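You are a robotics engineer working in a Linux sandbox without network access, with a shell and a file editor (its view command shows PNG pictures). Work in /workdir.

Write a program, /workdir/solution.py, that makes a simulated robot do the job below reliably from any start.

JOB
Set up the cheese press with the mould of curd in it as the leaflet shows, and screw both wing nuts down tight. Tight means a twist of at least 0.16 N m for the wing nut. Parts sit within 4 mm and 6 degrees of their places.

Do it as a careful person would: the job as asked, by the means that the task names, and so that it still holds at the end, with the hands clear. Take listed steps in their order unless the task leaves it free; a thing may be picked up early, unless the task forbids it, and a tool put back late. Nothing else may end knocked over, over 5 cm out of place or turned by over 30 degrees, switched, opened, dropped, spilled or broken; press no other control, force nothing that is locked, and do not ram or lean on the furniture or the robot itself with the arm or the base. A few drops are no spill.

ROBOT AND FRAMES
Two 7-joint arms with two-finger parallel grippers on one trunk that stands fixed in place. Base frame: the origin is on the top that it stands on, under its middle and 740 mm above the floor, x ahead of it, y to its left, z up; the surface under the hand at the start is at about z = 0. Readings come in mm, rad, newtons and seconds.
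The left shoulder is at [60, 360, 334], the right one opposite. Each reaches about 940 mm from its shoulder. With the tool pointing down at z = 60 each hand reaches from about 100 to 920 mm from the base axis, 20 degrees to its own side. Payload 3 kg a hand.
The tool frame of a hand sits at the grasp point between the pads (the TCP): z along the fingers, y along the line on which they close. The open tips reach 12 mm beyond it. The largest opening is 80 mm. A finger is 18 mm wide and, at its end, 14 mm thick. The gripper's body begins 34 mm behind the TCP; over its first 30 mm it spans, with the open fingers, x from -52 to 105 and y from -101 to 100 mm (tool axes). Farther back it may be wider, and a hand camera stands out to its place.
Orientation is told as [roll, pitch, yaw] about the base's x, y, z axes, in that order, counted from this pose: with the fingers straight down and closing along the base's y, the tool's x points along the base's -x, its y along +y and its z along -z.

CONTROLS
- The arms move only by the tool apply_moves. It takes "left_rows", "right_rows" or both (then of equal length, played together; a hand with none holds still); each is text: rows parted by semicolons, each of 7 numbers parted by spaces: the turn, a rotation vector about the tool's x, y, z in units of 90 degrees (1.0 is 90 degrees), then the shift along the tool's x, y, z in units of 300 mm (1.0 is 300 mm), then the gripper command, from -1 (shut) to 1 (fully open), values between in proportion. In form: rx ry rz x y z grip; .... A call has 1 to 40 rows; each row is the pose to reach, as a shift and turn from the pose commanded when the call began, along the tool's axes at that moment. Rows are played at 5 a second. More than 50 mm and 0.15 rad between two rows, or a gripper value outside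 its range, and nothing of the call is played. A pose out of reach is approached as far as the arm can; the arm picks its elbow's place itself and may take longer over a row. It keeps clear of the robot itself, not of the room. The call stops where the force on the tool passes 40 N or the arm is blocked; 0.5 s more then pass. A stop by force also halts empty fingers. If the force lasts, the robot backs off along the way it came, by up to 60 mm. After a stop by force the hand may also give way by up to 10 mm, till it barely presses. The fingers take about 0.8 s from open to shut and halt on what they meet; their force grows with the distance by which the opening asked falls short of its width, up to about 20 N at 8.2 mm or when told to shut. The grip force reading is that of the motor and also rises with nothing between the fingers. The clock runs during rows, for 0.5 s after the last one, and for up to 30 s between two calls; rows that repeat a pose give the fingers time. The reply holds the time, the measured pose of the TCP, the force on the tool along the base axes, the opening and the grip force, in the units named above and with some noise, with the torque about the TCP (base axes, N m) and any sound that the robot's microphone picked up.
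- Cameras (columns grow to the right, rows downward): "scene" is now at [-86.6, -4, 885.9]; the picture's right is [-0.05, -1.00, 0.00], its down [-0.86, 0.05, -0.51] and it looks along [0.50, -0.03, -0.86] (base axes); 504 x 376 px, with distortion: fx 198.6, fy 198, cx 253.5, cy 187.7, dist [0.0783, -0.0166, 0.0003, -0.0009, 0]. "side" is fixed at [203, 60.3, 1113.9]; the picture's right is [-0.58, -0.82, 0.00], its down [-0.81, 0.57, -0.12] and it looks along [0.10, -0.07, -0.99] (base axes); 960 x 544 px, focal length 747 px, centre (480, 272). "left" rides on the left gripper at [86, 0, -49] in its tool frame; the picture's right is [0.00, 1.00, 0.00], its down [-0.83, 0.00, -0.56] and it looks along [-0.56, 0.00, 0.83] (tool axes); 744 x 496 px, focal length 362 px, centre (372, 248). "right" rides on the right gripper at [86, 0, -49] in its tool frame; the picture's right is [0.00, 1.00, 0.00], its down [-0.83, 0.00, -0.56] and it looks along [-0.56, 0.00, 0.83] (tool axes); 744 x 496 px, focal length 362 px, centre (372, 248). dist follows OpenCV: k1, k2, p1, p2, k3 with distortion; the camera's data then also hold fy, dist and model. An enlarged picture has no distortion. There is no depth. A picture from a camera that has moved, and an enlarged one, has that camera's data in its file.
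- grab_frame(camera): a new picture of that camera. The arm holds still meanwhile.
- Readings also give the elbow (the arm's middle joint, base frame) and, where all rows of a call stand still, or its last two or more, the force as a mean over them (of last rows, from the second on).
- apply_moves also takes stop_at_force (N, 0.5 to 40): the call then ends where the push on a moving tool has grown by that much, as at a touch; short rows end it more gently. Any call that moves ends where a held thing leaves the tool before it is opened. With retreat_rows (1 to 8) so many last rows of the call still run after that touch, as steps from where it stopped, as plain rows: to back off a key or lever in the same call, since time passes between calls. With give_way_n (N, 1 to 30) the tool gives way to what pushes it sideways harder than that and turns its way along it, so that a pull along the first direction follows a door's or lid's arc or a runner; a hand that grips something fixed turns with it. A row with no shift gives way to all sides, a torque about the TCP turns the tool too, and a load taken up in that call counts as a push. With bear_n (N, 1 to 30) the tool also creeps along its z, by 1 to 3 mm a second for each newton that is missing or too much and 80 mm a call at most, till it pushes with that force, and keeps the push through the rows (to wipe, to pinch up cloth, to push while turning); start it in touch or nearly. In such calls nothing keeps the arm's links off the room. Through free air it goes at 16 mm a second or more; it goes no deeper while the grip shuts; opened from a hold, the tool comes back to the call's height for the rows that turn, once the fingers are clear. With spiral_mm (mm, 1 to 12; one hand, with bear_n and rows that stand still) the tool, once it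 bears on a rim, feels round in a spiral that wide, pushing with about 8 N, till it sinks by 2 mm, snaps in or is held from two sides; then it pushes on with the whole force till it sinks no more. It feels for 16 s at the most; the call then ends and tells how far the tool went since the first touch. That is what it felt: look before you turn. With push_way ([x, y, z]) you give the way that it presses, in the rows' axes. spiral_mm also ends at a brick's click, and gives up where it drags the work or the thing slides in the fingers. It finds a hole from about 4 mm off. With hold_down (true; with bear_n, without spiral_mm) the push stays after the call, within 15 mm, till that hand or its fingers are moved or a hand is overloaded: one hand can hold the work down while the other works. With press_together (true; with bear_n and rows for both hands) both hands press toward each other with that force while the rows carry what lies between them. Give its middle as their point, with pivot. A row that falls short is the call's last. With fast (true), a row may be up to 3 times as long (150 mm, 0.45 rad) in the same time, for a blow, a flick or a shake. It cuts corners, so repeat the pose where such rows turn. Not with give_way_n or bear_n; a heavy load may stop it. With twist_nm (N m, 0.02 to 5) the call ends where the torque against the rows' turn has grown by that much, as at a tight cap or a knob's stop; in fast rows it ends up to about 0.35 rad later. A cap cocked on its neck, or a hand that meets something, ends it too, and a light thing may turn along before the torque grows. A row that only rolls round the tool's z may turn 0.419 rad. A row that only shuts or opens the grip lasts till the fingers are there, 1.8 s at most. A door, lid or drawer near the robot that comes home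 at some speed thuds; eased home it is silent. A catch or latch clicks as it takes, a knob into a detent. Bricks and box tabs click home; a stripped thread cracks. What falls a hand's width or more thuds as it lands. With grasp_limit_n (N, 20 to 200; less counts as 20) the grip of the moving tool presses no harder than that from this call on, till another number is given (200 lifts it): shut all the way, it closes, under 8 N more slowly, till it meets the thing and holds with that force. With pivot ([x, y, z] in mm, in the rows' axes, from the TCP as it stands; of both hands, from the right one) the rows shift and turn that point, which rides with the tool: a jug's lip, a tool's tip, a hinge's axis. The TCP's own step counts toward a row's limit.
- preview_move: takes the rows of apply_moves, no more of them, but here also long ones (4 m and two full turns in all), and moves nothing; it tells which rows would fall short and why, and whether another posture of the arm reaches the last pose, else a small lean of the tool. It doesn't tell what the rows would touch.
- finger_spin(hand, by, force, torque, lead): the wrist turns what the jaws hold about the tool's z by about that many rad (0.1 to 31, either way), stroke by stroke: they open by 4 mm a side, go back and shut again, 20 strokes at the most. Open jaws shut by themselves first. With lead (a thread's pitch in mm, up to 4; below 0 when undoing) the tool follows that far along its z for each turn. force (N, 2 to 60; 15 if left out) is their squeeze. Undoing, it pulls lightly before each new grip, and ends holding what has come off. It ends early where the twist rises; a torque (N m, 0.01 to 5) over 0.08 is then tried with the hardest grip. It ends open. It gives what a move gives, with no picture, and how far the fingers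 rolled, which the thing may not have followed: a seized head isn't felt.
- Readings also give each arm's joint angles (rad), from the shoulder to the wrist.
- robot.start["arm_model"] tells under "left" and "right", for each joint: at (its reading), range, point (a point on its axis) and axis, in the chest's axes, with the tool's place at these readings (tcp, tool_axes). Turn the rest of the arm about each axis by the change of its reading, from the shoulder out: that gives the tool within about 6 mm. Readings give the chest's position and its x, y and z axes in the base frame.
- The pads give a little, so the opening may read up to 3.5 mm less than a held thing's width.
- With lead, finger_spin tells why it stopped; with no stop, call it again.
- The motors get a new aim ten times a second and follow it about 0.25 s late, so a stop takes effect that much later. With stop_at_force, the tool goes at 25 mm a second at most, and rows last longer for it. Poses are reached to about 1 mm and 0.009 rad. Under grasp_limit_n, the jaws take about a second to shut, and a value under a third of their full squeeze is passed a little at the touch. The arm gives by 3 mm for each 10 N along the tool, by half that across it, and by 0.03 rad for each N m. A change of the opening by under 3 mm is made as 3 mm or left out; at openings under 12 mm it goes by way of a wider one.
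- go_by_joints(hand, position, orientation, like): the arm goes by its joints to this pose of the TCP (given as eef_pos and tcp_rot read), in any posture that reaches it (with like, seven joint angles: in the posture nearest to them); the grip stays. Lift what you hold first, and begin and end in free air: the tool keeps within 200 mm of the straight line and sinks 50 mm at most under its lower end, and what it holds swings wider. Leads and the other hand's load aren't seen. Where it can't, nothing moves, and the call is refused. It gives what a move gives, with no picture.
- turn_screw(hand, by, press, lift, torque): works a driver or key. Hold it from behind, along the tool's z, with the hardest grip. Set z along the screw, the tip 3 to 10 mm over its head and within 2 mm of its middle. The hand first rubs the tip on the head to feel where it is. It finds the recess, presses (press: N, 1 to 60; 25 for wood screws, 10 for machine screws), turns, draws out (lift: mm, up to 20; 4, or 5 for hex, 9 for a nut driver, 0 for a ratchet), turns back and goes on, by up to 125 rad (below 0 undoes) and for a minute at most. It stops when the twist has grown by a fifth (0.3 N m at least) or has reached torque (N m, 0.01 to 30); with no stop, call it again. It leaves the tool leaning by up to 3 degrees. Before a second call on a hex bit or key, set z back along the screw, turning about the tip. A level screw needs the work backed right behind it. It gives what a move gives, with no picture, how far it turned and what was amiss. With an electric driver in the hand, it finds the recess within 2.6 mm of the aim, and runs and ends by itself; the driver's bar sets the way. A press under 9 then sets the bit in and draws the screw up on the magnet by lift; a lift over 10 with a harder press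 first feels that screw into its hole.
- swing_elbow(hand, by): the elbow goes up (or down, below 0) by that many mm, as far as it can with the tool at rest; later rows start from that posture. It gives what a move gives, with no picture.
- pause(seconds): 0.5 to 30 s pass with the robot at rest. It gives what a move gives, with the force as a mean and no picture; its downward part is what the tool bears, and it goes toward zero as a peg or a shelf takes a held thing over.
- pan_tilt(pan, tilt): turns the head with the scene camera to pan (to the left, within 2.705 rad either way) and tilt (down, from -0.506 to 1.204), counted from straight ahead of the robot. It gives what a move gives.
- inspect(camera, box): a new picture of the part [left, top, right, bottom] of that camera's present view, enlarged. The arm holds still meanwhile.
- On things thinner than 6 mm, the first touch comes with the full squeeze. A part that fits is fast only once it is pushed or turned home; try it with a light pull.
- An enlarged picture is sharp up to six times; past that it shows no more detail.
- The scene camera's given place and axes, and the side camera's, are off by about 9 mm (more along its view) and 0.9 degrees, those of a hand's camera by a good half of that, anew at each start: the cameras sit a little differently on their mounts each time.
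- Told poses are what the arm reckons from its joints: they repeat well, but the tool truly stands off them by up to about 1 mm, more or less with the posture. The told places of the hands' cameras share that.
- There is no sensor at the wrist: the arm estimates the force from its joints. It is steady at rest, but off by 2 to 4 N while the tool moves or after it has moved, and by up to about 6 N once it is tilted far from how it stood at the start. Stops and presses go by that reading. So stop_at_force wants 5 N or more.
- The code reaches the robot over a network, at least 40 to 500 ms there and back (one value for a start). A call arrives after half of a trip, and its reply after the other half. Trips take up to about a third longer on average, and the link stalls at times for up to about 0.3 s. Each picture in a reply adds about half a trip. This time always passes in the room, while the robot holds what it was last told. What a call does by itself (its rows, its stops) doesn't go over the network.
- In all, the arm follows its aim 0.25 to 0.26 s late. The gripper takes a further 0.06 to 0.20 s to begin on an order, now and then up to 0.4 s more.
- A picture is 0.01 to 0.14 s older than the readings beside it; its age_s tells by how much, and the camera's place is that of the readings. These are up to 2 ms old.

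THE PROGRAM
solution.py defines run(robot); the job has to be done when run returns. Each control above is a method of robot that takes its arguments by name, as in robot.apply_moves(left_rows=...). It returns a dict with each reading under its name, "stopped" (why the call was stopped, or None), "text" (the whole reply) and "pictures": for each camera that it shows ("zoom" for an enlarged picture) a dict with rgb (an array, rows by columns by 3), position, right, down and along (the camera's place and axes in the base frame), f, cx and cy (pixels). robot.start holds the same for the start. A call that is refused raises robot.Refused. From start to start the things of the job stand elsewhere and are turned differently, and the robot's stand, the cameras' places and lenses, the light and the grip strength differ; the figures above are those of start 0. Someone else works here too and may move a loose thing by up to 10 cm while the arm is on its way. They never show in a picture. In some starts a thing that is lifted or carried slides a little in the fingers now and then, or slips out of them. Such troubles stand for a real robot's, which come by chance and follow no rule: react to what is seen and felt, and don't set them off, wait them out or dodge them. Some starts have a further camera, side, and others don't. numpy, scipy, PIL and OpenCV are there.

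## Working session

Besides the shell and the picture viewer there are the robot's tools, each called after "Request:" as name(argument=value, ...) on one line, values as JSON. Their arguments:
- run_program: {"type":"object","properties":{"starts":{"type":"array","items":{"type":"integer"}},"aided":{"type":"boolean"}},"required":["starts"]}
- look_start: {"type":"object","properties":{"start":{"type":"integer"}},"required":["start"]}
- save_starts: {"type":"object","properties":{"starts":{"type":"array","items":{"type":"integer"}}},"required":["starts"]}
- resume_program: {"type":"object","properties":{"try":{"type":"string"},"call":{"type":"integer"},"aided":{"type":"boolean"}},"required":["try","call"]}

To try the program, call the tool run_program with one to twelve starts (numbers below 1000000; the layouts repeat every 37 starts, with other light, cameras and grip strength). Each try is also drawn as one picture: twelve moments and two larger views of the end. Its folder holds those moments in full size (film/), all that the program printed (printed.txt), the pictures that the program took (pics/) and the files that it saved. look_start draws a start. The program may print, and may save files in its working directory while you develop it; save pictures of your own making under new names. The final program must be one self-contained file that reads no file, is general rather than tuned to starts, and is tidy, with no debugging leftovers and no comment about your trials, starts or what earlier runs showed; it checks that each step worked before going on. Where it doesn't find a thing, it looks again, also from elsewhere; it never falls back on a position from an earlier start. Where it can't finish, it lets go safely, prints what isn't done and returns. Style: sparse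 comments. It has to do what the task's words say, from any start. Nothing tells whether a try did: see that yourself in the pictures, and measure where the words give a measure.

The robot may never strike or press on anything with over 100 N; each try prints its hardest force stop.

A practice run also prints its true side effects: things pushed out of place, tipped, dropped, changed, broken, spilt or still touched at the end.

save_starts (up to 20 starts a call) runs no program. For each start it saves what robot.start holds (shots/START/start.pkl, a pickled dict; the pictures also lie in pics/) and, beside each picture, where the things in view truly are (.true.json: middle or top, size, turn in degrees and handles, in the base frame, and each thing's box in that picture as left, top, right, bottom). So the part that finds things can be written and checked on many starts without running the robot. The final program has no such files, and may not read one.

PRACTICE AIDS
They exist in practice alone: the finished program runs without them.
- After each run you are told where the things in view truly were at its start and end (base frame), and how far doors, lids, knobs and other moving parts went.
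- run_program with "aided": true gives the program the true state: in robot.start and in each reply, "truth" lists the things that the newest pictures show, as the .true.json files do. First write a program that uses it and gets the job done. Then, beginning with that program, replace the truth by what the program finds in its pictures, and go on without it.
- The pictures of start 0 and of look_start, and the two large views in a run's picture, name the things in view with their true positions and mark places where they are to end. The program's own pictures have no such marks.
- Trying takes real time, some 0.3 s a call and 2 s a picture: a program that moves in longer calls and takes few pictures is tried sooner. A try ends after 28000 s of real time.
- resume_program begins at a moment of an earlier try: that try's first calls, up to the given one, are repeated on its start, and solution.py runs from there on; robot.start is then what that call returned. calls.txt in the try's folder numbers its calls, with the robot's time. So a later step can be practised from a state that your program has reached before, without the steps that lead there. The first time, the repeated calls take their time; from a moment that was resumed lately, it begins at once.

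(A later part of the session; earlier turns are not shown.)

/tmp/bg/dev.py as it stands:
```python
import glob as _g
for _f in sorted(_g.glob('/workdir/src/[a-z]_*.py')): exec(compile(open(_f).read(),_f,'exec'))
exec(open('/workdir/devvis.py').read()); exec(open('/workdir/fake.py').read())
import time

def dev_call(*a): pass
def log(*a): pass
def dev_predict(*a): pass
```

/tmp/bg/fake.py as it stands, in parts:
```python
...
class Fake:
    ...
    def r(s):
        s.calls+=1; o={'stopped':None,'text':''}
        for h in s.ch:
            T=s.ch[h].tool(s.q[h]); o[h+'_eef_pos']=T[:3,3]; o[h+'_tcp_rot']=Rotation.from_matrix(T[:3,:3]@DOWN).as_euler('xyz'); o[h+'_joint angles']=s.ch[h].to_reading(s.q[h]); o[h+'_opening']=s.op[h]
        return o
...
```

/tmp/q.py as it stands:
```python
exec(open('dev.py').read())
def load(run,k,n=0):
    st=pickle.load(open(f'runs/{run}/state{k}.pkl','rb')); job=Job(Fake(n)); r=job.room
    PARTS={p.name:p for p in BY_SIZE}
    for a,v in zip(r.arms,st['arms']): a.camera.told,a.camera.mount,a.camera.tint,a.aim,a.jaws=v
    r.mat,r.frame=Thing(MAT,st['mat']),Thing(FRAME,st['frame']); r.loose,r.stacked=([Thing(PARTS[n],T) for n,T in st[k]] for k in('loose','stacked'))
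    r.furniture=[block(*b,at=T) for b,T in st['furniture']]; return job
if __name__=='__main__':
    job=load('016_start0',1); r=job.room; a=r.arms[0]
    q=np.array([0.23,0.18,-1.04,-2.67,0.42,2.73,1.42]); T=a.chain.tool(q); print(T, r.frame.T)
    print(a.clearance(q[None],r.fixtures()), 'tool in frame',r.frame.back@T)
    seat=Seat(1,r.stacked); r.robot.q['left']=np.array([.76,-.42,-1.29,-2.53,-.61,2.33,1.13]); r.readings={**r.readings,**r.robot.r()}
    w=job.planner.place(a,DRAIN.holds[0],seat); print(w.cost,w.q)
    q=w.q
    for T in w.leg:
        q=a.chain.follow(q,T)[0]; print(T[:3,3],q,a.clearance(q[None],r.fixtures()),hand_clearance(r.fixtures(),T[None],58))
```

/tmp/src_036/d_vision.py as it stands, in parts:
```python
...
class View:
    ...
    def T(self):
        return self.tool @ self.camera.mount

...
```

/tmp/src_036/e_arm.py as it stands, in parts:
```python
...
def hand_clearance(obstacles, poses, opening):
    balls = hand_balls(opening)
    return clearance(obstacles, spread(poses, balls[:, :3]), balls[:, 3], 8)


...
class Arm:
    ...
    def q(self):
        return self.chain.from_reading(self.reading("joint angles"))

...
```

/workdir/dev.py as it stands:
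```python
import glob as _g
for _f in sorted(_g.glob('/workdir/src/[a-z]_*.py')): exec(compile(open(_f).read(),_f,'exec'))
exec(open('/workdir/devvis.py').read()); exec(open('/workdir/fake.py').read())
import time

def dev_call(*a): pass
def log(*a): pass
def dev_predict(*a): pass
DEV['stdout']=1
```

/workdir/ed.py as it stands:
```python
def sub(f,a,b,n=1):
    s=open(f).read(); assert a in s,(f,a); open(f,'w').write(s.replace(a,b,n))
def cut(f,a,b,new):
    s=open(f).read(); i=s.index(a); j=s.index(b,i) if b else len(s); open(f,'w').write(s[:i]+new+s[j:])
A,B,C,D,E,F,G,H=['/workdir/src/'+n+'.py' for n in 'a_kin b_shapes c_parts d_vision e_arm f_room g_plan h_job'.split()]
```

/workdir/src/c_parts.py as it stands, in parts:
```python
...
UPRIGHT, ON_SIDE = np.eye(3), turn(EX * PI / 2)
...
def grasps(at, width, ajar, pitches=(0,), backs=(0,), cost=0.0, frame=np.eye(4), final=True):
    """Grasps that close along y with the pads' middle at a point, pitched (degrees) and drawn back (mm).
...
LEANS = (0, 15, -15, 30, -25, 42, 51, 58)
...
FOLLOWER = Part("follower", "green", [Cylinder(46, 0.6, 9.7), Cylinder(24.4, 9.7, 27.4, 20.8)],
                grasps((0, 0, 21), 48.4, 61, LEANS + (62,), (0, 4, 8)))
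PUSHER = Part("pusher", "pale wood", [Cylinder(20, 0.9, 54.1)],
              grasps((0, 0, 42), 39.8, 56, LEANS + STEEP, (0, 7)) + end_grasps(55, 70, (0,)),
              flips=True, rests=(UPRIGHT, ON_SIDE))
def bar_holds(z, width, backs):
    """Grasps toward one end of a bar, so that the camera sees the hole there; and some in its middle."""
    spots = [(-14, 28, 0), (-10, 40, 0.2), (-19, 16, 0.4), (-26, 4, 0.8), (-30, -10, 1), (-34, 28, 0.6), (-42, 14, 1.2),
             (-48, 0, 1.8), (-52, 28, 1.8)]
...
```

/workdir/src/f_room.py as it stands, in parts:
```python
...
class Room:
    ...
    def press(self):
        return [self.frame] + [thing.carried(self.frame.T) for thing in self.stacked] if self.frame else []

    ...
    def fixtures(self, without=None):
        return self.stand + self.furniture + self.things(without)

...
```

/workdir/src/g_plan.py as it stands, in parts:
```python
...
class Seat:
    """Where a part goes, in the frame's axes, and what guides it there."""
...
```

```bash
cd /workdir && cat src/e_arm.py; cat fake.py; cat /tmp/p.py pt.sh rs.sh build.sh lg.sh
```

```text
# ---------------------------------------------------------- the robot's body

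# Spheres (x, y, z, radius) that cover each link of the right arm, in its own frame. The left arm is its mirror image.
LINK_BALLS = [np.array(balls, float) for balls in (
    [(0, 0, -170, 62), (0, 0, -110, 62), (0, -30, -50, 66), (0, -70, 0, 62), (0, 0, 0, 62)],
    [(0, 0, 70, 62), (0, -50, 35, 66), (0, -110, 0, 66), (0, -170, 0, 64)],
    [(0, 0, -100, 62), (20, 10, -55, 64), (82, 55, 0, 58), (50, 35, -25, 64), (82, 10, 0, 58)],
    [(0, 0, 55, 58), (-40, 35, 30, 64), (-82, 75, 0, 64), (-82, 115, 0, 62)],
    [(0, 0, -225, 62), (0, 30, -185, 58), (0, 65, -135, 42), (0, 85, -90, 38), (0, 92, -45, 42),
     (0, 80, 0, 52), (0, 35, 0, 52)],
    [(0, 0, 10, 52), (45, 10, 5, 52), (88, 35, 0, 50), (88, -15, 0, 50)])]
LINK_RADII = np.concatenate(LINK_BALLS)[:, 3]
SHOULDER_BALLS = len(LINK_BALLS[0]) + len(LINK_BALLS[1])
FOREARM_BALLS = len(LINK_BALLS[4]) + len(LINK_BALLS[5])

HAND_BALLS = np.array(
    [(0, y, -54, 21) for y in np.linspace(-82, 82, 13)]
    + [(0, y, -80, 25) for y in np.linspace(-78, 78, 7)]
    + [(x, y, z, 8) for x in (-44, -32) for y in (-7, 7) for z in (-44, -55, -66)]
    + [(90, 0, -56, 20), (72, 0, -68, 10), (58, 0, -74, 10), (44, 0, -80, 10), (30, 0, -85, 10)]
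    + [(0, 0, -95, 36), (0, 0, -127, 52), (0, 0, -160, 52)]
    + [(x, y, -120, 22) for x in (-13, 13) for y in (-70, -48, 48, 70)], float)
TIP_POINTS = np.array([p for p in itertools.product(
    np.linspace(-9, 9, 5), np.linspace(0, 14, 4), np.linspace(-6, 12, 5))
    if abs(p[0]) == 9 or p[1] in (0, 14) or p[2] == 12])
FINGER_BALLS = np.array([(0, 12, -13, 9), (0, 16, -22, 10), (0, 17, -32, 10)], float)
HAND_MARGIN, TIP_MARGIN, LINK_MARGIN, TRAVEL_MARGIN = 2, 1.2, 10, 22
HOME = np.array([0, -0.3, 0, -2.2, 0, 2.0, 0])
JOINT_WEIGHTS = np.array([1.2, 1.2, 0.8, 1, 0.5, 0.5, 0.3])


def hand_balls(opening, fine=True):
    tip = np.column_stack([TIP_POINTS, np.full(len(TIP_POINTS), TIP_MARGIN)]) if fine else [(0, 7, 3, 15)]
    finger = np.vstack([tip, FINGER_BALLS]) + (0, opening / 2, 0, 0)
    return np.vstack([HAND_BALLS + (0, 0, 0, HAND_MARGIN), finger, finger * (1, -1, 1, 1)])


def hand_clearance(obstacles, poses, opening):
    balls = hand_balls(opening)
    return clearance(obstacles, spread(poses, balls[:, :3]), balls[:, 3], 8)


def fingers(opening):
    h = opening / 2
    outlines = [[(h - 0.5, -8), (h + 16, -8), (h + 15, 13), (h - 0.5, 13)],
                [(h + 1, -6), (h + 8, -45), (h + 32, -45), (h + 28, -20), (h + 16, -6)]]
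    sideways = pose(R=np.column_stack([EY, EZ, EX]))
    return Model([Prism(outline, -10, 10, frame=spin(EZ, angle) @ sideways)
                  for outline in outlines for angle in (0, PI)])


def camera_pose(picture):
    R = np.column_stack([picture["right"], picture["down"], picture["along"]])
    return pose(picture["position"], Rotation.from_matrix(R).as_matrix())


class Setback(Exception):
    """A step went wrong in a way that another attempt may mend."""


class Stuck(Setback):
    """A hand can't go back the way it came."""


class Arm:
    """One arm with its gripper and camera."""

    def __init__(self, room, side):
        self.room, self.side, self.robot = room, side, room.robot
        self.chain = Chain(side, self.robot.start)
        self.aim, self.jaws, self.held, self.grasp = self.T, 80.0, None, None
        self.camera = Camera(inv(self.T) @ camera_pose(self.robot.start["pictures"][side]))
        self.rng, self.way_out, self.barred = np.random.default_rng(0), [], []
        mirror = 1 if side == "right" else -1
        self.links = [balls[:, :3] * ((1, 1, mirror) if k % 2 else (1, mirror, 1)) for k, balls in enumerate(LINK_BALLS)]

    def reading(self, name):
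        return np.array(self.room.readings[f"{self.side}_{name}"])

    @property
    def T(self):
        return pose(self.reading("eef_pos"), Rotation.from_euler("xyz", self.reading("tcp_rot")).as_matrix() @ DOWN)

    @property
    def q(self):
        return self.chain.from_reading(self.reading("joint angles"))

    @property
    def opening(self):
        return float(self.reading("opening"))

    @property
    def other(self):
        return next(arm for arm in self.room.arms if arm is not self)

    def present_grasp(self):
        return Grasp(self.held.back, self.grasp.width, self.grasp.ajar, self.grasp.cost, self.grasp.final)

    # Checks

    def link_centres(self, frames):
        return np.concatenate([spread(T, centres) for T, centres in zip(frames, self.links)], -2)

    def body(self, q=None):
        frames, hand = self.chain.frames(self.q if q is None else q), hand_balls(80, False)
        return Balls(np.vstack([self.link_centres(frames), apply(frames[7], hand[:, :3])]),
                     np.concatenate([LINK_RADII, hand[:, 3]]))

    def clearance(self, q, obstacles, riders=None):
        """The gap that the links, and any spheres that ride on the tool, keep at each posture."""
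        frames = self.chain.frames(q)
        centres, radii = self.link_centres(frames), LINK_RADII + LINK_MARGIN
        hand = HAND_BALLS[::2] if riders is None else riders
        outer = np.concatenate([centres[..., -FOREARM_BALLS:, :], spread(frames[7], hand[:, :3])], -2)
        sizes = np.concatenate([radii[-FOREARM_BALLS:], hand[:, 3] + 5])
        own = (norm(outer[..., None, :] - centres[..., None, :SHOULDER_BALLS, :])
               - sizes[:, None] - LINK_RADII[:SHOULDER_BALLS]).min((-1, -2))
        if riders is not None:
            centres = np.concatenate([centres, outer[..., FOREARM_BALLS:, :]], -2)
            radii = np.concatenate([radii, hand[:, 3]])
        return np.minimum(own, clearance(obstacles, centres[..., SHOULDER_BALLS:, :], radii[SHOULDER_BALLS:]))

    def riders(self):
        balls = hand_balls(self.opening, False)
        if self.held is None:
            return balls
        cover = self.held.model.cover
        return np.vstack([balls, np.column_stack([apply(self.held.T, cover[:, :3]), cover[:, 3]])])

    def trace(self, q, poses, obstacles):
        """Follows tool poses (..., steps, 4, 4) from postures q: the end postures and the room to spare.

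        Nearness to a joint's limit and brisk joint motion count as want of room.
        """
        room = np.full(len(q), np.inf)
        q = q.copy()
        for k in range(poses.shape[-3]):
            live = np.flatnonzero(room > 0)
            if len(live):
                step = poses[k] if poses.ndim == 3 else poses[live, k]
                new, miss = self.chain.follow(q[live], step)
                spare = np.min([self.clearance(new, obstacles), (self.chain.slack(new) - 0.1) * 150,
                                (0.36 - abs(new - q[live])[:, :6].max(1)) * 150, (1 - miss) * 100], 0)
                room[live], q[live] = np.minimum(room[live], spare), new
        return q, room

    def can_follow(self, poses, obstacles):
        return self.trace(self.q[None], np.array(in_steps(self.aim, poses, 25, 0.15)), obstacles)[1][0] > -4

    def best_leg(self, legs, costs, obstacles):
        """The cheapest of some straight approaches that the arm can follow: cost, index, first posture."""
        best = (np.inf, None, None)
        order = np.argsort(costs)
        for batch in (order[k:k + 16] for k in range(0, len(order), 16)):
            if costs[batch[0]] > best[0] - 0.6:
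                break
            ends, index = self.chain.postures(legs[batch, -1], 0.09, 0.11)
            if not len(ends):
                continue
            index, room = batch[index], np.minimum(self.clearance(ends, obstacles), (self.chain.slack(ends) - 0.1) * 150)
            ranked = np.argsort(costs[index] + self.strain(ends, room))
            ranked = ranked[room[ranked] > 0]
            for few in (ranked[k:k + size] for k, size in ((0, 40), (40, 160), (200, 600))):
                if not len(few) or best[0] < np.inf and few[0] != ranked[0]:
                    break
                q, spare = self.trace(ends[few], legs[index[few], ::-1], obstacles)
                kept = [k for k in np.argsort(costs[index[few]] + self.strain(q, spare)) if spare[k] > 0][:20]
                if kept:
                    q, chosen = q[kept], index[few][kept]
                    swung = np.vstack([q + way * 0.08 * self.chain.self_motion(q) for way in (-1, 1)])
                    forward = self.trace(swung, legs[np.tile(chosen, 2)], obstacles)[1].reshape(2, -1).min(0)
                    cost = np.where(forward > 0, costs[chosen] + self.strain(q, np.minimum(spare[kept], forward)), np.inf)
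                    if cost.min() < best[0]:
                        best = (cost.min(), chosen[cost.argmin()], q[cost.argmin()])
        return best

    def strain(self, q, room):
        """The cost of postures that are odd, far off, near the shoulder's singularity or short of room."""
        return (0.25 * norm((q - HOME) * JOINT_WEIGHTS) + 0.1 * norm((q - self.q) * JOINT_WEIGHTS)
                + 3 * np.maximum(0.15 - abs(q[:, 1]), 0) + np.clip(1 - room / 25, 0, 2))

    def route(self, goal, obstacles):
        """Postures between which the arm can go straight by its joints, from here to the goal."""
        riders, chain = self.riders(), self.chain
        ends = np.array([self.q, goal])
        tools = chain.tool(ends)
        ups = tools[:, 2, :3]
        level = self.held is not None and self.held.model.stays_level

        def gaps(q):
            room = self.clearance(q, obstacles, riders)
            if level:
                room[(chain.tool(q)[:, 2, :3] @ ups.T).max(1) < np.cos(0.4)] = -np.inf
            for barred in self.barred:
                room[norm((q - barred) * JOINT_WEIGHTS) < min(0.4, 0.7 * norm((ends - barred) * JOINT_WEIGHTS).min())] = -np.inf
            return room

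        end_gaps = gaps(ends)

        def is_free(q):
            needed = end_gaps - 2 + 40 * cdist(q * JOINT_WEIGHTS, ends * JOINT_WEIGHTS)
            return gaps(q) >= np.minimum(needed.min(1), TRAVEL_MARGIN)

        def edge_is_free(a, b):
            return is_free(np.linspace(a, b, int(norm((a - b) * JOINT_WEIGHTS) / 0.03) + 2)).all()

        if edge_is_free(*ends):
            return [goal]
        lifted = [ends]
        for _ in range(4):
            tools = tools + pose((0, 0, 50)) - np.eye(4)
            lifted.append(np.clip(chain.follow(lifted[-1], tools)[0], chain.low + 0.1, chain.high - 0.1))
        nodes = np.vstack(lifted)
        for scatter in (0.3, 0.6, 1.0):
            mix = self.rng.uniform(size=(120, 1))
            more = lifted[3][0] * mix + lifted[3][1] * (1 - mix) + self.rng.normal(size=(120, 7)) * scatter
            if level:
                for _ in range(3):
                    T = chain.tool(more)
                    T[:, :3, :3] = turn(np.cross(T[:, :3, :3] @ ups[0], EZ)) @ T[:, :3, :3]
                    more = chain.follow(more, T, (1, 1))[0]
            nodes = np.vstack([nodes, more[chain.slack(more) > 0.1]])
            nodes = np.vstack([ends, nodes[2:][is_free(nodes[2:])]])
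            lengths = cdist(nodes * JOINT_WEIGHTS, nodes * JOINT_WEIGHTS) + 0.4
            passed = set()
            for _ in range(150):
                before = dijkstra(lengths, indices=1, return_predecessors=True)[1]
                if before[0] < 0:
                    break
                path = [0]
                while path[-1] != 1:
                    path.append(before[path[-1]])
                for a, b in zip(path, path[1:]):
                    if (a, b) not in passed and not edge_is_free(nodes[a], nodes[b]):
                        lengths[a, b] = lengths[b, a] = 0
                        break
                    passed.add((a, b))
                else:
                    return list(nodes[path[1:]])
        raise Setback(f"no free way for the {self.side} arm")

    # Motions

    def call(self, control, **arguments):
        try:
            reply = getattr(self.robot, control)(**arguments)
        except self.robot.Refused as refusal:
            raise Setback(f"{control} was refused: {refusal}")
        self.room.readings = {**self.room.readings, **reply}
        stop = reply.get("stopped")
        dev_call(self, control, arguments, reply)  #dev
        if stop:
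            self.aim = self.T
            if "left the tool" in stop and self.held:
                self.held = None
                raise Setback("the part slipped out of the fingers")
        return stop

    def play(self, steps, jaws=None, **options):
        """Plays tool poses as rows and tells why they were stopped, if they were."""
        jaws = [self.jaws] * len(steps) if jaws is None else jaws
        for k in range(0, len(steps), 40):
            rows = []
            for T, opening in zip(steps[k:k + 40], jaws[k:k + 40]):
                D = inv(self.aim) @ T
                row = [*rotvec(D[:3, :3]) / (PI / 2), *D[:3, 3] / 300, np.clip(opening / 40 - 1, -1, 1)]
                rows.append(" ".join(f"{value:.6f}" for value in row))
            dev_predict(self, steps[k:k + 40])  #dev
            before = self.aim
            stop = self.call("apply_moves", **{f"{self.side}_rows": ";".join(rows)}, **options)
            self.jaws = opening
            if stop and "on the row's line" in stop:
                self.aim = nearest_on([before, *steps[k:k + 40]], self.T)
            if stop:
                return stop
            self.aim = T
            if "bear_n" in options:
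                self.aim = T @ pose(EZ * (inv(T) @ self.T)[2, 3])
            elif gap(self.T, T)[0] > 6:
                return "it fell short"
        return None

    def feel(self, *poses, speed=25, force=7):
        """Moves until the tool touches something, and tells whether it did."""
        stop = self.play(in_steps(self.aim, poses, speed / 5, 0.05), stop_at_force=force)
        if stop and "force" not in stop:
            raise Setback(f"the {self.side} arm stopped: {stop}")
        return stop is not None

    def move(self, *poses, speed=70):
        stop = self.play(in_steps(self.aim, poses, speed / 5, 0.1))
        if stop:
            raise Setback(f"the {self.side} arm stopped: {stop}")

    def grip(self, opening):
        if abs(opening - self.jaws) > 0.5 or self.held is None and abs(opening - self.opening) > 3:
            self.play([self.aim], [opening])

    def back_out(self):
        """Leaves tight quarters the way the hand came in."""
        way, self.way_out = self.way_out, []
        for T in way:
            if T[2, 3] > self.aim[2, 3] - 3 and self.feel(T, force=14):
                self.way_out = way
                raise Stuck(f"the {self.side} hand is caught")

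    def travel(self, goal, obstacles):
        for via in self.route(goal, obstacles):
            parts = int(norm((via - self.q) * JOINT_WEIGHTS) / 1.0) + 1
            for q in np.linspace(self.q, via, parts + 1)[1:]:
                T = self.chain.tool(q)
                angles = Rotation.from_matrix(T[:3, :3] @ DOWN).as_euler("xyz")
                log("  go", self.q, "->", q) if DEV.get("go") else 0  #dev
                self.barred.append(q)
                stop = self.call("go_by_joints", hand=self.side, position=T[:3, 3].tolist(),
                                 orientation=angles.tolist(), like=self.chain.to_reading(q).tolist())
                if stop or norm(self.body().centres - self.body(q).centres).max() > 70:
                    self.aim = self.T
                    raise Setback(f"the {self.side} arm left its way: {stop}")
                self.aim = T
                self.barred.pop()

    def look(self, around=None, margin=8):
        """A picture from the hand's camera, enlarged to take in the given points."""
        whole = View(self.robot.start["pictures"][self.side], self.T, self.camera)
        share = 1
        if around is not None:
            around = np.vstack([around + margin * way for way in np.vstack([np.eye(3), -np.eye(3)])])
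            uv = np.clip(whole.project(around)[0], 0, whole.size)
            share = max((np.ptp(uv, axis=0) / whole.size).max(), 1 / 5)
        if share > 0.8:
            picture = self.robot.grab_frame(camera=self.side)["pictures"][self.side]
        else:
            size = whole.size * share
            corner = np.clip((uv.min(0) + uv.max(0) - size) / 2, 0, whole.size - size)
            frame = np.rint([*corner, *corner + size]).astype(int).tolist()
            picture = self.robot.inspect(camera=self.side, box=frame)["pictures"]["zoom"]
        tool = pose(self.T[:3, 3], (camera_pose(picture) @ inv(self.camera.told))[:3, :3])
        held = [self.held.carried(tool)] if self.held else []
        return View(picture, tool, self.camera, [Thing(fingers(self.opening), tool)] + held)


def nearest_on(poses, T):
    """The pose on a path that is nearest to a given one."""
    options = []
    for A, B in zip(poses, poses[1:]):
        way = (B - A)[:3, 3]
        options.append(between(A, B, np.clip((T - A)[:3, 3] @ way / (way @ way + 1e-9), 0, 1)))
    return min(options, key=lambda option: gap(option, T) @ np.array([1, 50]))


def in_steps(start, poses, shift, angle):
    steps = []
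    for end in poses:
        far, wide = gap(start, end)
        count = int(max(far / shift, wide / angle)) + 1
        steps += [between(start, end, k / count) for k in range(1, count + 1)]
        start = end
    return steps
# kinematic stand-in for the robot (no physics, no pictures)
import pickle
class Fake:
    class Refused(Exception): pass
    def __init__(s,n):
        s.start=pickle.load(open(f'/workdir/shots/{n}/start.pkl','rb')); s.ch={h:Chain(h,s.start) for h in('left','right')}
        s.q={h:s.ch[h].from_reading(s.start[h+'_joint angles']) for h in s.ch}; s.op={h:80. for h in s.ch}; s.calls=0
        s.mount={h:inv(s.ch[h].tool(s.q[h]))@camera_pose(s.start['pictures'][h]) for h in s.ch}
    def r(s):
        s.calls+=1; o={'stopped':None,'text':''}
        for h in s.ch:
            T=s.ch[h].tool(s.q[h]); o[h+'_eef_pos']=T[:3,3]; o[h+'_tcp_rot']=Rotation.from_matrix(T[:3,:3]@DOWN).as_euler('xyz'); o[h+'_joint angles']=s.ch[h].to_reading(s.q[h]); o[h+'_opening']=s.op[h]
        return o
    def go_by_joints(s,hand,position,orientation,like): s.q[hand]=s.ch[hand].from_reading(like); return s.r()
    def apply_moves(s,**k):
        for h in s.ch:
            if h+'_rows' in k:
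                A=s.ch[h].tool(s.q[h])
                for row in k[h+'_rows'].split(';'):
                    v=np.array(row.split(),float); s.q[h]=s.ch[h].follow(s.q[h],A@pose(v[3:6]*300,turn(v[:3]*PI/2)))[0]; s.op[h]=(v[6]+1)*40
        return s.r()
    def grab_frame(s,camera):
        C=s.ch[camera].tool(s.q[camera])@s.mount[camera]; p=dict(s.start['pictures'][camera]); p.update(position=C[:3,3],right=C[:3,0],down=C[:3,1],along=C[:3,2]); return {'pictures':{camera:p}}
exec(open('dev.py').read())
def truth(n):
    out=[]
    for f in sorted(glob.glob(f'shots/{n}/pics/*.true.json')):
        for t in json.load(open(f))['things']:
            if t['name'] in KIND and not any(o['name']==t['name'] and o['centre']==t['centre'] for o in out): out.append(t)
    return out
def world(n):
    tr=truth(n); r=Room(Fake(n))
    if not any('wooden' in t['name'] for t in tr) or not any('metal' in t['name'] for t in tr): return None
    M=true_mat(tr); r.mat=Thing(MAT,M); th=[]
    for t in tr:
        x=true_thing(t,M)
        if x.model is NUT and t['tilt']>60:
            R=turn(EZ*np.radians(t['yaw']))@(turn(EX*np.radians(t['tilt'])) if t['tilt']>100 else turn(EY*(.37 if t['foot_top_z'][0]<5 else 0))@ON_SIDE)
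            Rs=[R]+([turn(R[:,2]*-.74)@R,turn(R[:,2]*.74)@R] if t['tilt']<100 and t['foot_top_z'][0]<5 else [])
            Rs=[R for R in Rs if abs(R[2,0])<.5]
            x=max((Thing(NUT,pose(np.array(t['centre'])-R@NUT.middle,R)) for R in Rs),key=lambda x:(apply(x.T,NUT.body)[:,2]-ground(r.mat,apply(x.T,NUT.body))).min())
        th.append(x)
    r.frame=[t for t in th if t.model is FRAME][0]; r.loose=[t for t in th if t.model is not FRAME]
    r.furniture=[block(-400,1000,-1200,1200,-50,0),block(0,120,25,515,-20,345,at=M@pose((157.5,0,0),turn(EY*.42))),block(-155,155,-420,420,-10,12,at=M),block(365,900,-1200,1200,0,1100,at=M)]+rests_under(r.loose)
    for a in r.arms: r.robot.q[a.side]=r.park_posture(a)
    r.readings={**r.readings,**r.robot.r()}
    return r
def desc(w):
    G=w.leg[-1]; return f"{w.arm.side[0]}{w.cost:.1f}"
def pitch(g): return int(round(np.degrees(np.arcsin(np.clip(g.T[2,0],-1,1)))))
if __name__=='__main__':
  for n in [int(a) for a in sys.argv[1:]]:
    r=world(n)
    if r is None: print(n,'skip'); continue
    P=Planner(r); line=''; T0=time.time()
    for k in range(len(STEPS)):
        seat=Seat(k,r.stacked); line+=' | '+seat.part.name[:4]; t0=time.time()
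        for hop in range(4):
            c=[t for t in r.loose if t.model is seat.part]
            if not c: line+=' unseen'; break
            try: thing,way,rests=P.next_move(c,seat)
            except Setback as e: line+=f' FAIL@{c[0].middle.round()}'; r.loose.remove(c[0]); break
            line+=f' {desc(way)}p{pitch(way.grasp)}'+'S'*(way.grasp.wide!=way.grasp.ajar)
            if rests is None:
                w=P.place(way.arm,way.grasp,seat,thing); line+=f'>{w.cost:.1f}'; r.loose.remove(thing)
                if seat.part is WASHER: line+=f'd{(r.frame.back@w.leg[-1]@inv(w.grasp.T))[2,3]-seat.z:.0f}'
                break
            w=P.put_down(way.arm,way.grasp,rests,thing); T=w.leg[-1]@inv(w.grasp.T); R=T[:3,:3].copy(); T[2,2]=np.clip(T[2,2],-1,1)
            if R[2,2]>.9: R=level(T)
            elif seat.part is NUT: R=axes(R[:,2]*(1,1,0),EZ*np.sign(R[2,1]))
            r.loose[r.loose.index(thing)]=Thing(seat.part,set_down(seat.part,R,apply(T,seat.part.middle)[None],r.mat)[0]); line+=f'~{np.degrees(np.arccos(T[2,2])):.0f}'
        if time.time()-t0>15: line+=f' [{time.time()-t0:.0f}s]'
        r.stacked.append(Thing(seat.part,seat.T))
    print(n,line,round(time.time()-T0),flush=True)
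#!/bin/bash
# offline planner test on two cores
a=(); b=(); i=0; for n in "$@"; do if ((i++%2)); then b+=($n); else a+=($n); fi; done
cd /workdir; (OMP_NUM_THREADS=1 python3 /tmp/p.py ${a[@]} > /tmp/p1.out 2>&1 & OMP_NUM_THREADS=1 python3 /tmp/p.py ${b[@]} > /tmp/p2.out 2>&1; wait)
sort -n /tmp/p1.out /tmp/p2.out | python3 -c "
import sys,re
for l in sys.stdin:
    p=l.strip().split(' | '); print(p[0],' | '.join(x for x in p[1:] if 'FAIL' in x or x.count('~')>1 or '[' in x or 'unseen' in x or any(float(v)>2.2 for v in re.findall(r'[lr>](\d\.\d)',x))),p[-1].split()[-1] if len(p)>1 else '')"
#!/bin/bash
# rs.sh RUN STEP : resume build + call number
t=$(./build.sh $1 $2 | cut -d' ' -f2); awk -v t=$t '$2+0<=t+0.001{n=$1} END{print "call",n}' runs/$1/calls.txt
#!/bin/bash
# build.sh            dev build;  build.sh final;  build.sh RUN STEP  (resume build; prints the call number)
cd /workdir
if [ "$1" = final ]; then cat src/[a-z]_*.py | grep -v '#dev$' | sed 's/  #final$//' > solution.py; exit; fi
cat src/[a-z]_*.py devtail.py | grep -v '#final$' > solution.py
if [ -n "$2" ]; then echo "RESUME='$(base64 -w0 runs/$1/state$2.pkl)'" >> solution.py
 python3 -c "import pickle;print('time',pickle.load(open('runs/$1/state$2.pkl','rb'))['time'])"; fi
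[ -f extra.py ] && cat extra.py >> solution.py; true
#!/bin/bash
# lg.sh RUN : setbacks and outcome of each start of a run
for d in /workdir/runs/$1_start*; do echo "## $(basename $d) $(tail -1 $d/calls.txt | cut -d' ' -f1-3) | $(tail -2 $d/printed.txt | tr '\n' ' ' | cut -c1-150)"
awk '/=== STEP/{s=$4} /SETBACK|SOUND|TEXT|put down|listed|no touch|entry [1-9]|stroke.*twist 0.[2-9]/{print "  " s, substr($0,1,170)}' $d/log.txt | head -${2:-24}; done
```

```bash
cd /workdir && sed -i '$d' dev.py && cat > /tmp/f1.py <<'E'
exec(open('/tmp/q.py').read().split("if __name__")[0])
for run in ['037_start4','037_start1']:
    job=load(run,3,int(run[-1])); r=job.room; seat=Seat(3,r.stacked)
    print([ (t.model.name,t.T[:3,3]) for t in r.stacked]); print(seat.T[:3,3],seat.entry)
    for g in FOLLOWER.holds:
        G=np.array([r.frame.T@seat.T@S@g.T for S in FOLLOWER.turns])
        c=hand_clearance(r.fixtures(),G,g.ajar)
        print(round(np.degrees(np.arcsin(g.T[2,0]))),g.T[2,3].round(1),g.final,c.max().round(2),[ hand_clearance([t],G[[c.argmax()]],g.ajar)[0].round(1) for t in r.press()])
E
python3 /tmp/f1.py
```

```text
[('whey dish', array([ 0.571, -0.876, 30.5  ])), ('drain plate', array([ 0.85 , -0.937, 36.   ])), ('mould', array([ 1.407, -1.271, 44.   ]))]
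[ 0.887 -0.801 99.   ] 30.19999999999996
0 24.0 True -0.51 [np.float64(8.0), np.float64(8.0), np.float64(8.0), np.float64(-0.5)]
0 28.0 True -0.08 [np.float64(8.0), np.float64(8.0), np.float64(8.0), np.float64(-0.1)]
15 23.9 True -1.11 [np.float64(7.8), np.float64(8.0), np.float64(8.0), np.float64(-1.1)]
-15 23.9 True -1.11 [np.float64(7.8), np.float64(8.0), np.float64(8.0), np.float64(-1.1)]
0 32.0 True -0.08 [np.float64(8.0), np.float64(8.0), np.float64(8.0), np.float64(-0.1)]
15 27.8 True -0.4 [np.float64(6.8), np.float64(8.0), np.float64(8.0), np.float64(-0.4)]
30 23.6 True -2.93 [np.float64(3.8), np.float64(8.0), np.float64(8.0), np.float64(-2.9)]
-15 27.8 True -0.4 [np.float64(6.8), np.float64(8.0), np.float64(8.0), np.float64(-0.4)]
-25 23.7 True -2.28 [np.float64(-0.2), np.float64(8.0), np.float64(8.0), np.float64(-2.3)]
15 31.6 True -0.27 [np.float64(5.7), np.float64(8.0), np.float64(8.0), np.float64(-0.3)]
42 23.2 True -4.88 [np.float64(8.0), np.float64(8.0), np.float64(8.0), np.float64(-4.9)]
30 27.1 True -1.59 [np.float64(5.7), np.float64(8.0), np.float64(8.0), np.float64(-1.6)]
-15 31.6 True -0.27 [np.float64(5.7), np.float64(8.0), np.float64(8.0), np.float64(-0.3)]
-25 27.3 True -1.41 [np.float64(1.3), np.float64(8.0), np.float64(8.0), np.float64(-1.4)]
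51 22.9 True -6.34 [np.float64(-5.3), np.float64(8.0), np.float64(8.0), np.float64(-6.3)]
42 26.2 True -2.49 [np.float64(8.0), np.float64(8.0), np.float64(8.0), np.float64(-2.5)]
30 30.5 True -1.52 [np.float64(7.5), np.float64(8.0), np.float64(8.0), np.float64(-1.5)]
58 22.6 True -7.1 [np.float64(-1.5), np.float64(8.0), np.float64(8.0), np.float64(-7.1)]
62 22.4 True -7.27 [np.float64(0.4), np.float64(8.0), np.float64(8.0), np.float64(-7.3)]
-25 31.0 True -1.35 [np.float64(2.9), np.float64(8.0), np.float64(8.0), np.float64(-1.4)]
51 25.4 True -4.81 [np.float64(-2.4), np.float64(8.0), np.float64(8.0), np.float64(-4.8)]
42 29.2 True -2.62 [np.float64(8.0), np.float64(8.0), np.float64(8.0), np.float64(-2.6)]
58 24.7 True -6.85 [np.float64(1.7), np.float64(8.0), np.float64(8.0), np.float64(-6.8)]
62 24.3 True -8.04 [np.float64(3.7), np.float64(8.0), np.float64(8.0), np.float64(-8.0)]
51 27.9 True -2.5 [np.float64(-1.1), np.float64(8.0), np.float64(8.0), np.float64(-2.5)]
58 26.8 True -4.88 [np.float64(5.0), np.float64(8.0), np.float64(8.0), np.float64(-4.9)]
62 26.2 True -6.33 [np.float64(5.5), np.float64(8.0), np.float64(8.0), np.float64(-6.3)]
[('whey dish', array([-0.025, -0.444, 30.5  ])), ('drain plate', array([ 0.786, -0.569, 36.   ])), ('mould', array([ 1.04,  0.51, 44.  ]))]
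[ 0.412  0.202 99.   ] 30.19999999999999
0 24.0 True -0.52 [np.float64(8.0), np.float64(8.0), np.float64(8.0), np.float64(-0.5)]
0 28.0 True -0.09 [np.float64(8.0), np.float64(8.0), np.float64(8.0), np.float64(-0.1)]
15 23.9 True -1.06 [np.float64(8.0), np.float64(8.0), np.float64(8.0), np.float64(-1.1)]
-15 23.9 True -1.06 [np.float64(8.0), np.float64(8.0), np.float64(8.0), np.float64(-1.1)]
0 32.0 True -0.09 [np.float64(8.0), np.float64(8.0), np.float64(8.0), np.float64(-0.1)]
15 27.8 True -0.31 [np.float64(7.5), np.float64(8.0), np.float64(8.0), np.float64(-0.3)]
30 23.6 True -3.0 [np.float64(3.4), np.float64(8.0), np.float64(8.0), np.float64(-3.0)]
-15 27.8 True -0.31 [np.float64(7.5), np.float64(8.0), np.float64(8.0), np.float64(-0.3)]
-25 23.7 True -2.34 [np.float64(-0.5), np.float64(8.0), np.float64(8.0), np.float64(-2.3)]
15 31.6 True -0.17 [np.float64(6.5), np.float64(8.0), np.float64(8.0), np.float64(-0.2)]
42 23.2 True -4.96 [np.float64(8.0), np.float64(8.0), np.float64(8.0), np.float64(-5.0)]
30 27.1 True -1.75 [np.float64(5.3), np.float64(8.0), np.float64(8.0), np.float64(-1.7)]
-15 31.6 True -0.17 [np.float64(6.5), np.float64(8.0), np.float64(8.0), np.float64(-0.2)]
-25 27.3 True -1.56 [np.float64(1.0), np.float64(8.0), np.float64(8.0), np.float64(-1.6)]
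51 22.9 True -6.49 [np.float64(-5.8), np.float64(8.0), np.float64(8.0), np.float64(-6.5)]
42 26.2 True -2.53 [np.float64(8.0), np.float64(8.0), np.float64(8.0), np.float64(-2.5)]
30 30.5 True -1.67 [np.float64(7.1), np.float64(8.0), np.float64(8.0), np.float64(-1.7)]
58 22.6 True -7.28 [np.float64(-2.1), np.float64(8.0), np.float64(8.0), np.float64(-7.3)]
62 22.4 True -7.45 [np.float64(-0.2), np.float64(8.0), np.float64(8.0), np.float64(-7.4)]
-25 31.0 True -1.5 [np.float64(2.5), np.float64(8.0), np.float64(8.0), np.float64(-1.5)]
51 25.4 True -4.86 [np.float64(-2.9), np.float64(8.0), np.float64(8.0), np.float64(-4.9)]
42 29.2 True -2.58 [np.float64(8.0), np.float64(8.0), np.float64(8.0), np.float64(-2.6)]
58 24.7 True -6.91 [np.float64(1.1), np.float64(8.0), np.float64(8.0), np.float64(-6.9)]
62 24.3 True -8.13 [np.float64(3.1), np.float64(8.0), np.float64(8.0), np.float64(-8.1)]
51 27.9 True -2.5 [np.float64(0.0), np.float64(8.0), np.float64(8.0), np.float64(-2.5)]
58 26.8 True -4.88 [np.float64(4.3), np.float64(8.0), np.float64(8.0), np.float64(-4.9)]
62 26.2 True -6.33 [np.float64(6.1), np.float64(8.0), np.float64(8.0), np.float64(-6.3)]
```

```bash
cd /workdir && python3 - <<'E'
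from ed import *
sub(C,"grasps((0, 0, 21), 48.4, 61, LEANS","grasps((0, 0, 21), 48.4, 57, LEANS")
sub(C,"""rests=(UPRIGHT, ON_SIDE))
def bar_holds""","""rests=(UPRIGHT, ON_SIDE))


def bar_holds""")
E
python3 /tmp/f1.py | cut -c1-30 | head -30; ./build.sh
```

```text
[('whey dish', array([ 0.571, 
[ 0.887 -0.801 99.   ] 30.1999
0 24.0 True 0.63 [np.float64(8
0 28.0 True 1.87 [np.float64(8
15 23.9 True 0.05 [np.float64(
-15 23.9 True 0.05 [np.float64
0 32.0 True 1.87 [np.float64(8
15 27.8 True 1.54 [np.float64(
30 23.6 True -1.75 [np.float64
-15 27.8 True 1.54 [np.float64
-25 23.7 True -1.13 [np.float6
15 31.6 True 1.64 [np.float64(
42 23.2 True -3.49 [np.float64
30 27.1 True 0.31 [np.float64(
-15 31.6 True 1.64 [np.float64
-25 27.3 True 0.51 [np.float64
51 22.9 True -4.77 [np.float64
42 26.2 True -1.73 [np.float64
30 30.5 True 0.39 [np.float64(
58 22.6 True -5.35 [np.float64
62 22.4 True -6.86 [np.float64
-25 31.0 True 0.57 [np.float64
51 25.4 True -3.91 [np.float64
42 29.2 True -0.98 [np.float64
58 24.7 True -5.67 [np.float64
62 24.3 True -6.47 [np.float64
51 27.9 True -2.19 [np.float64
58 26.8 True -4.68 [np.float64
62 26.2 True -6.18 [np.float64
[('whey dish', array([-0.025, 
```

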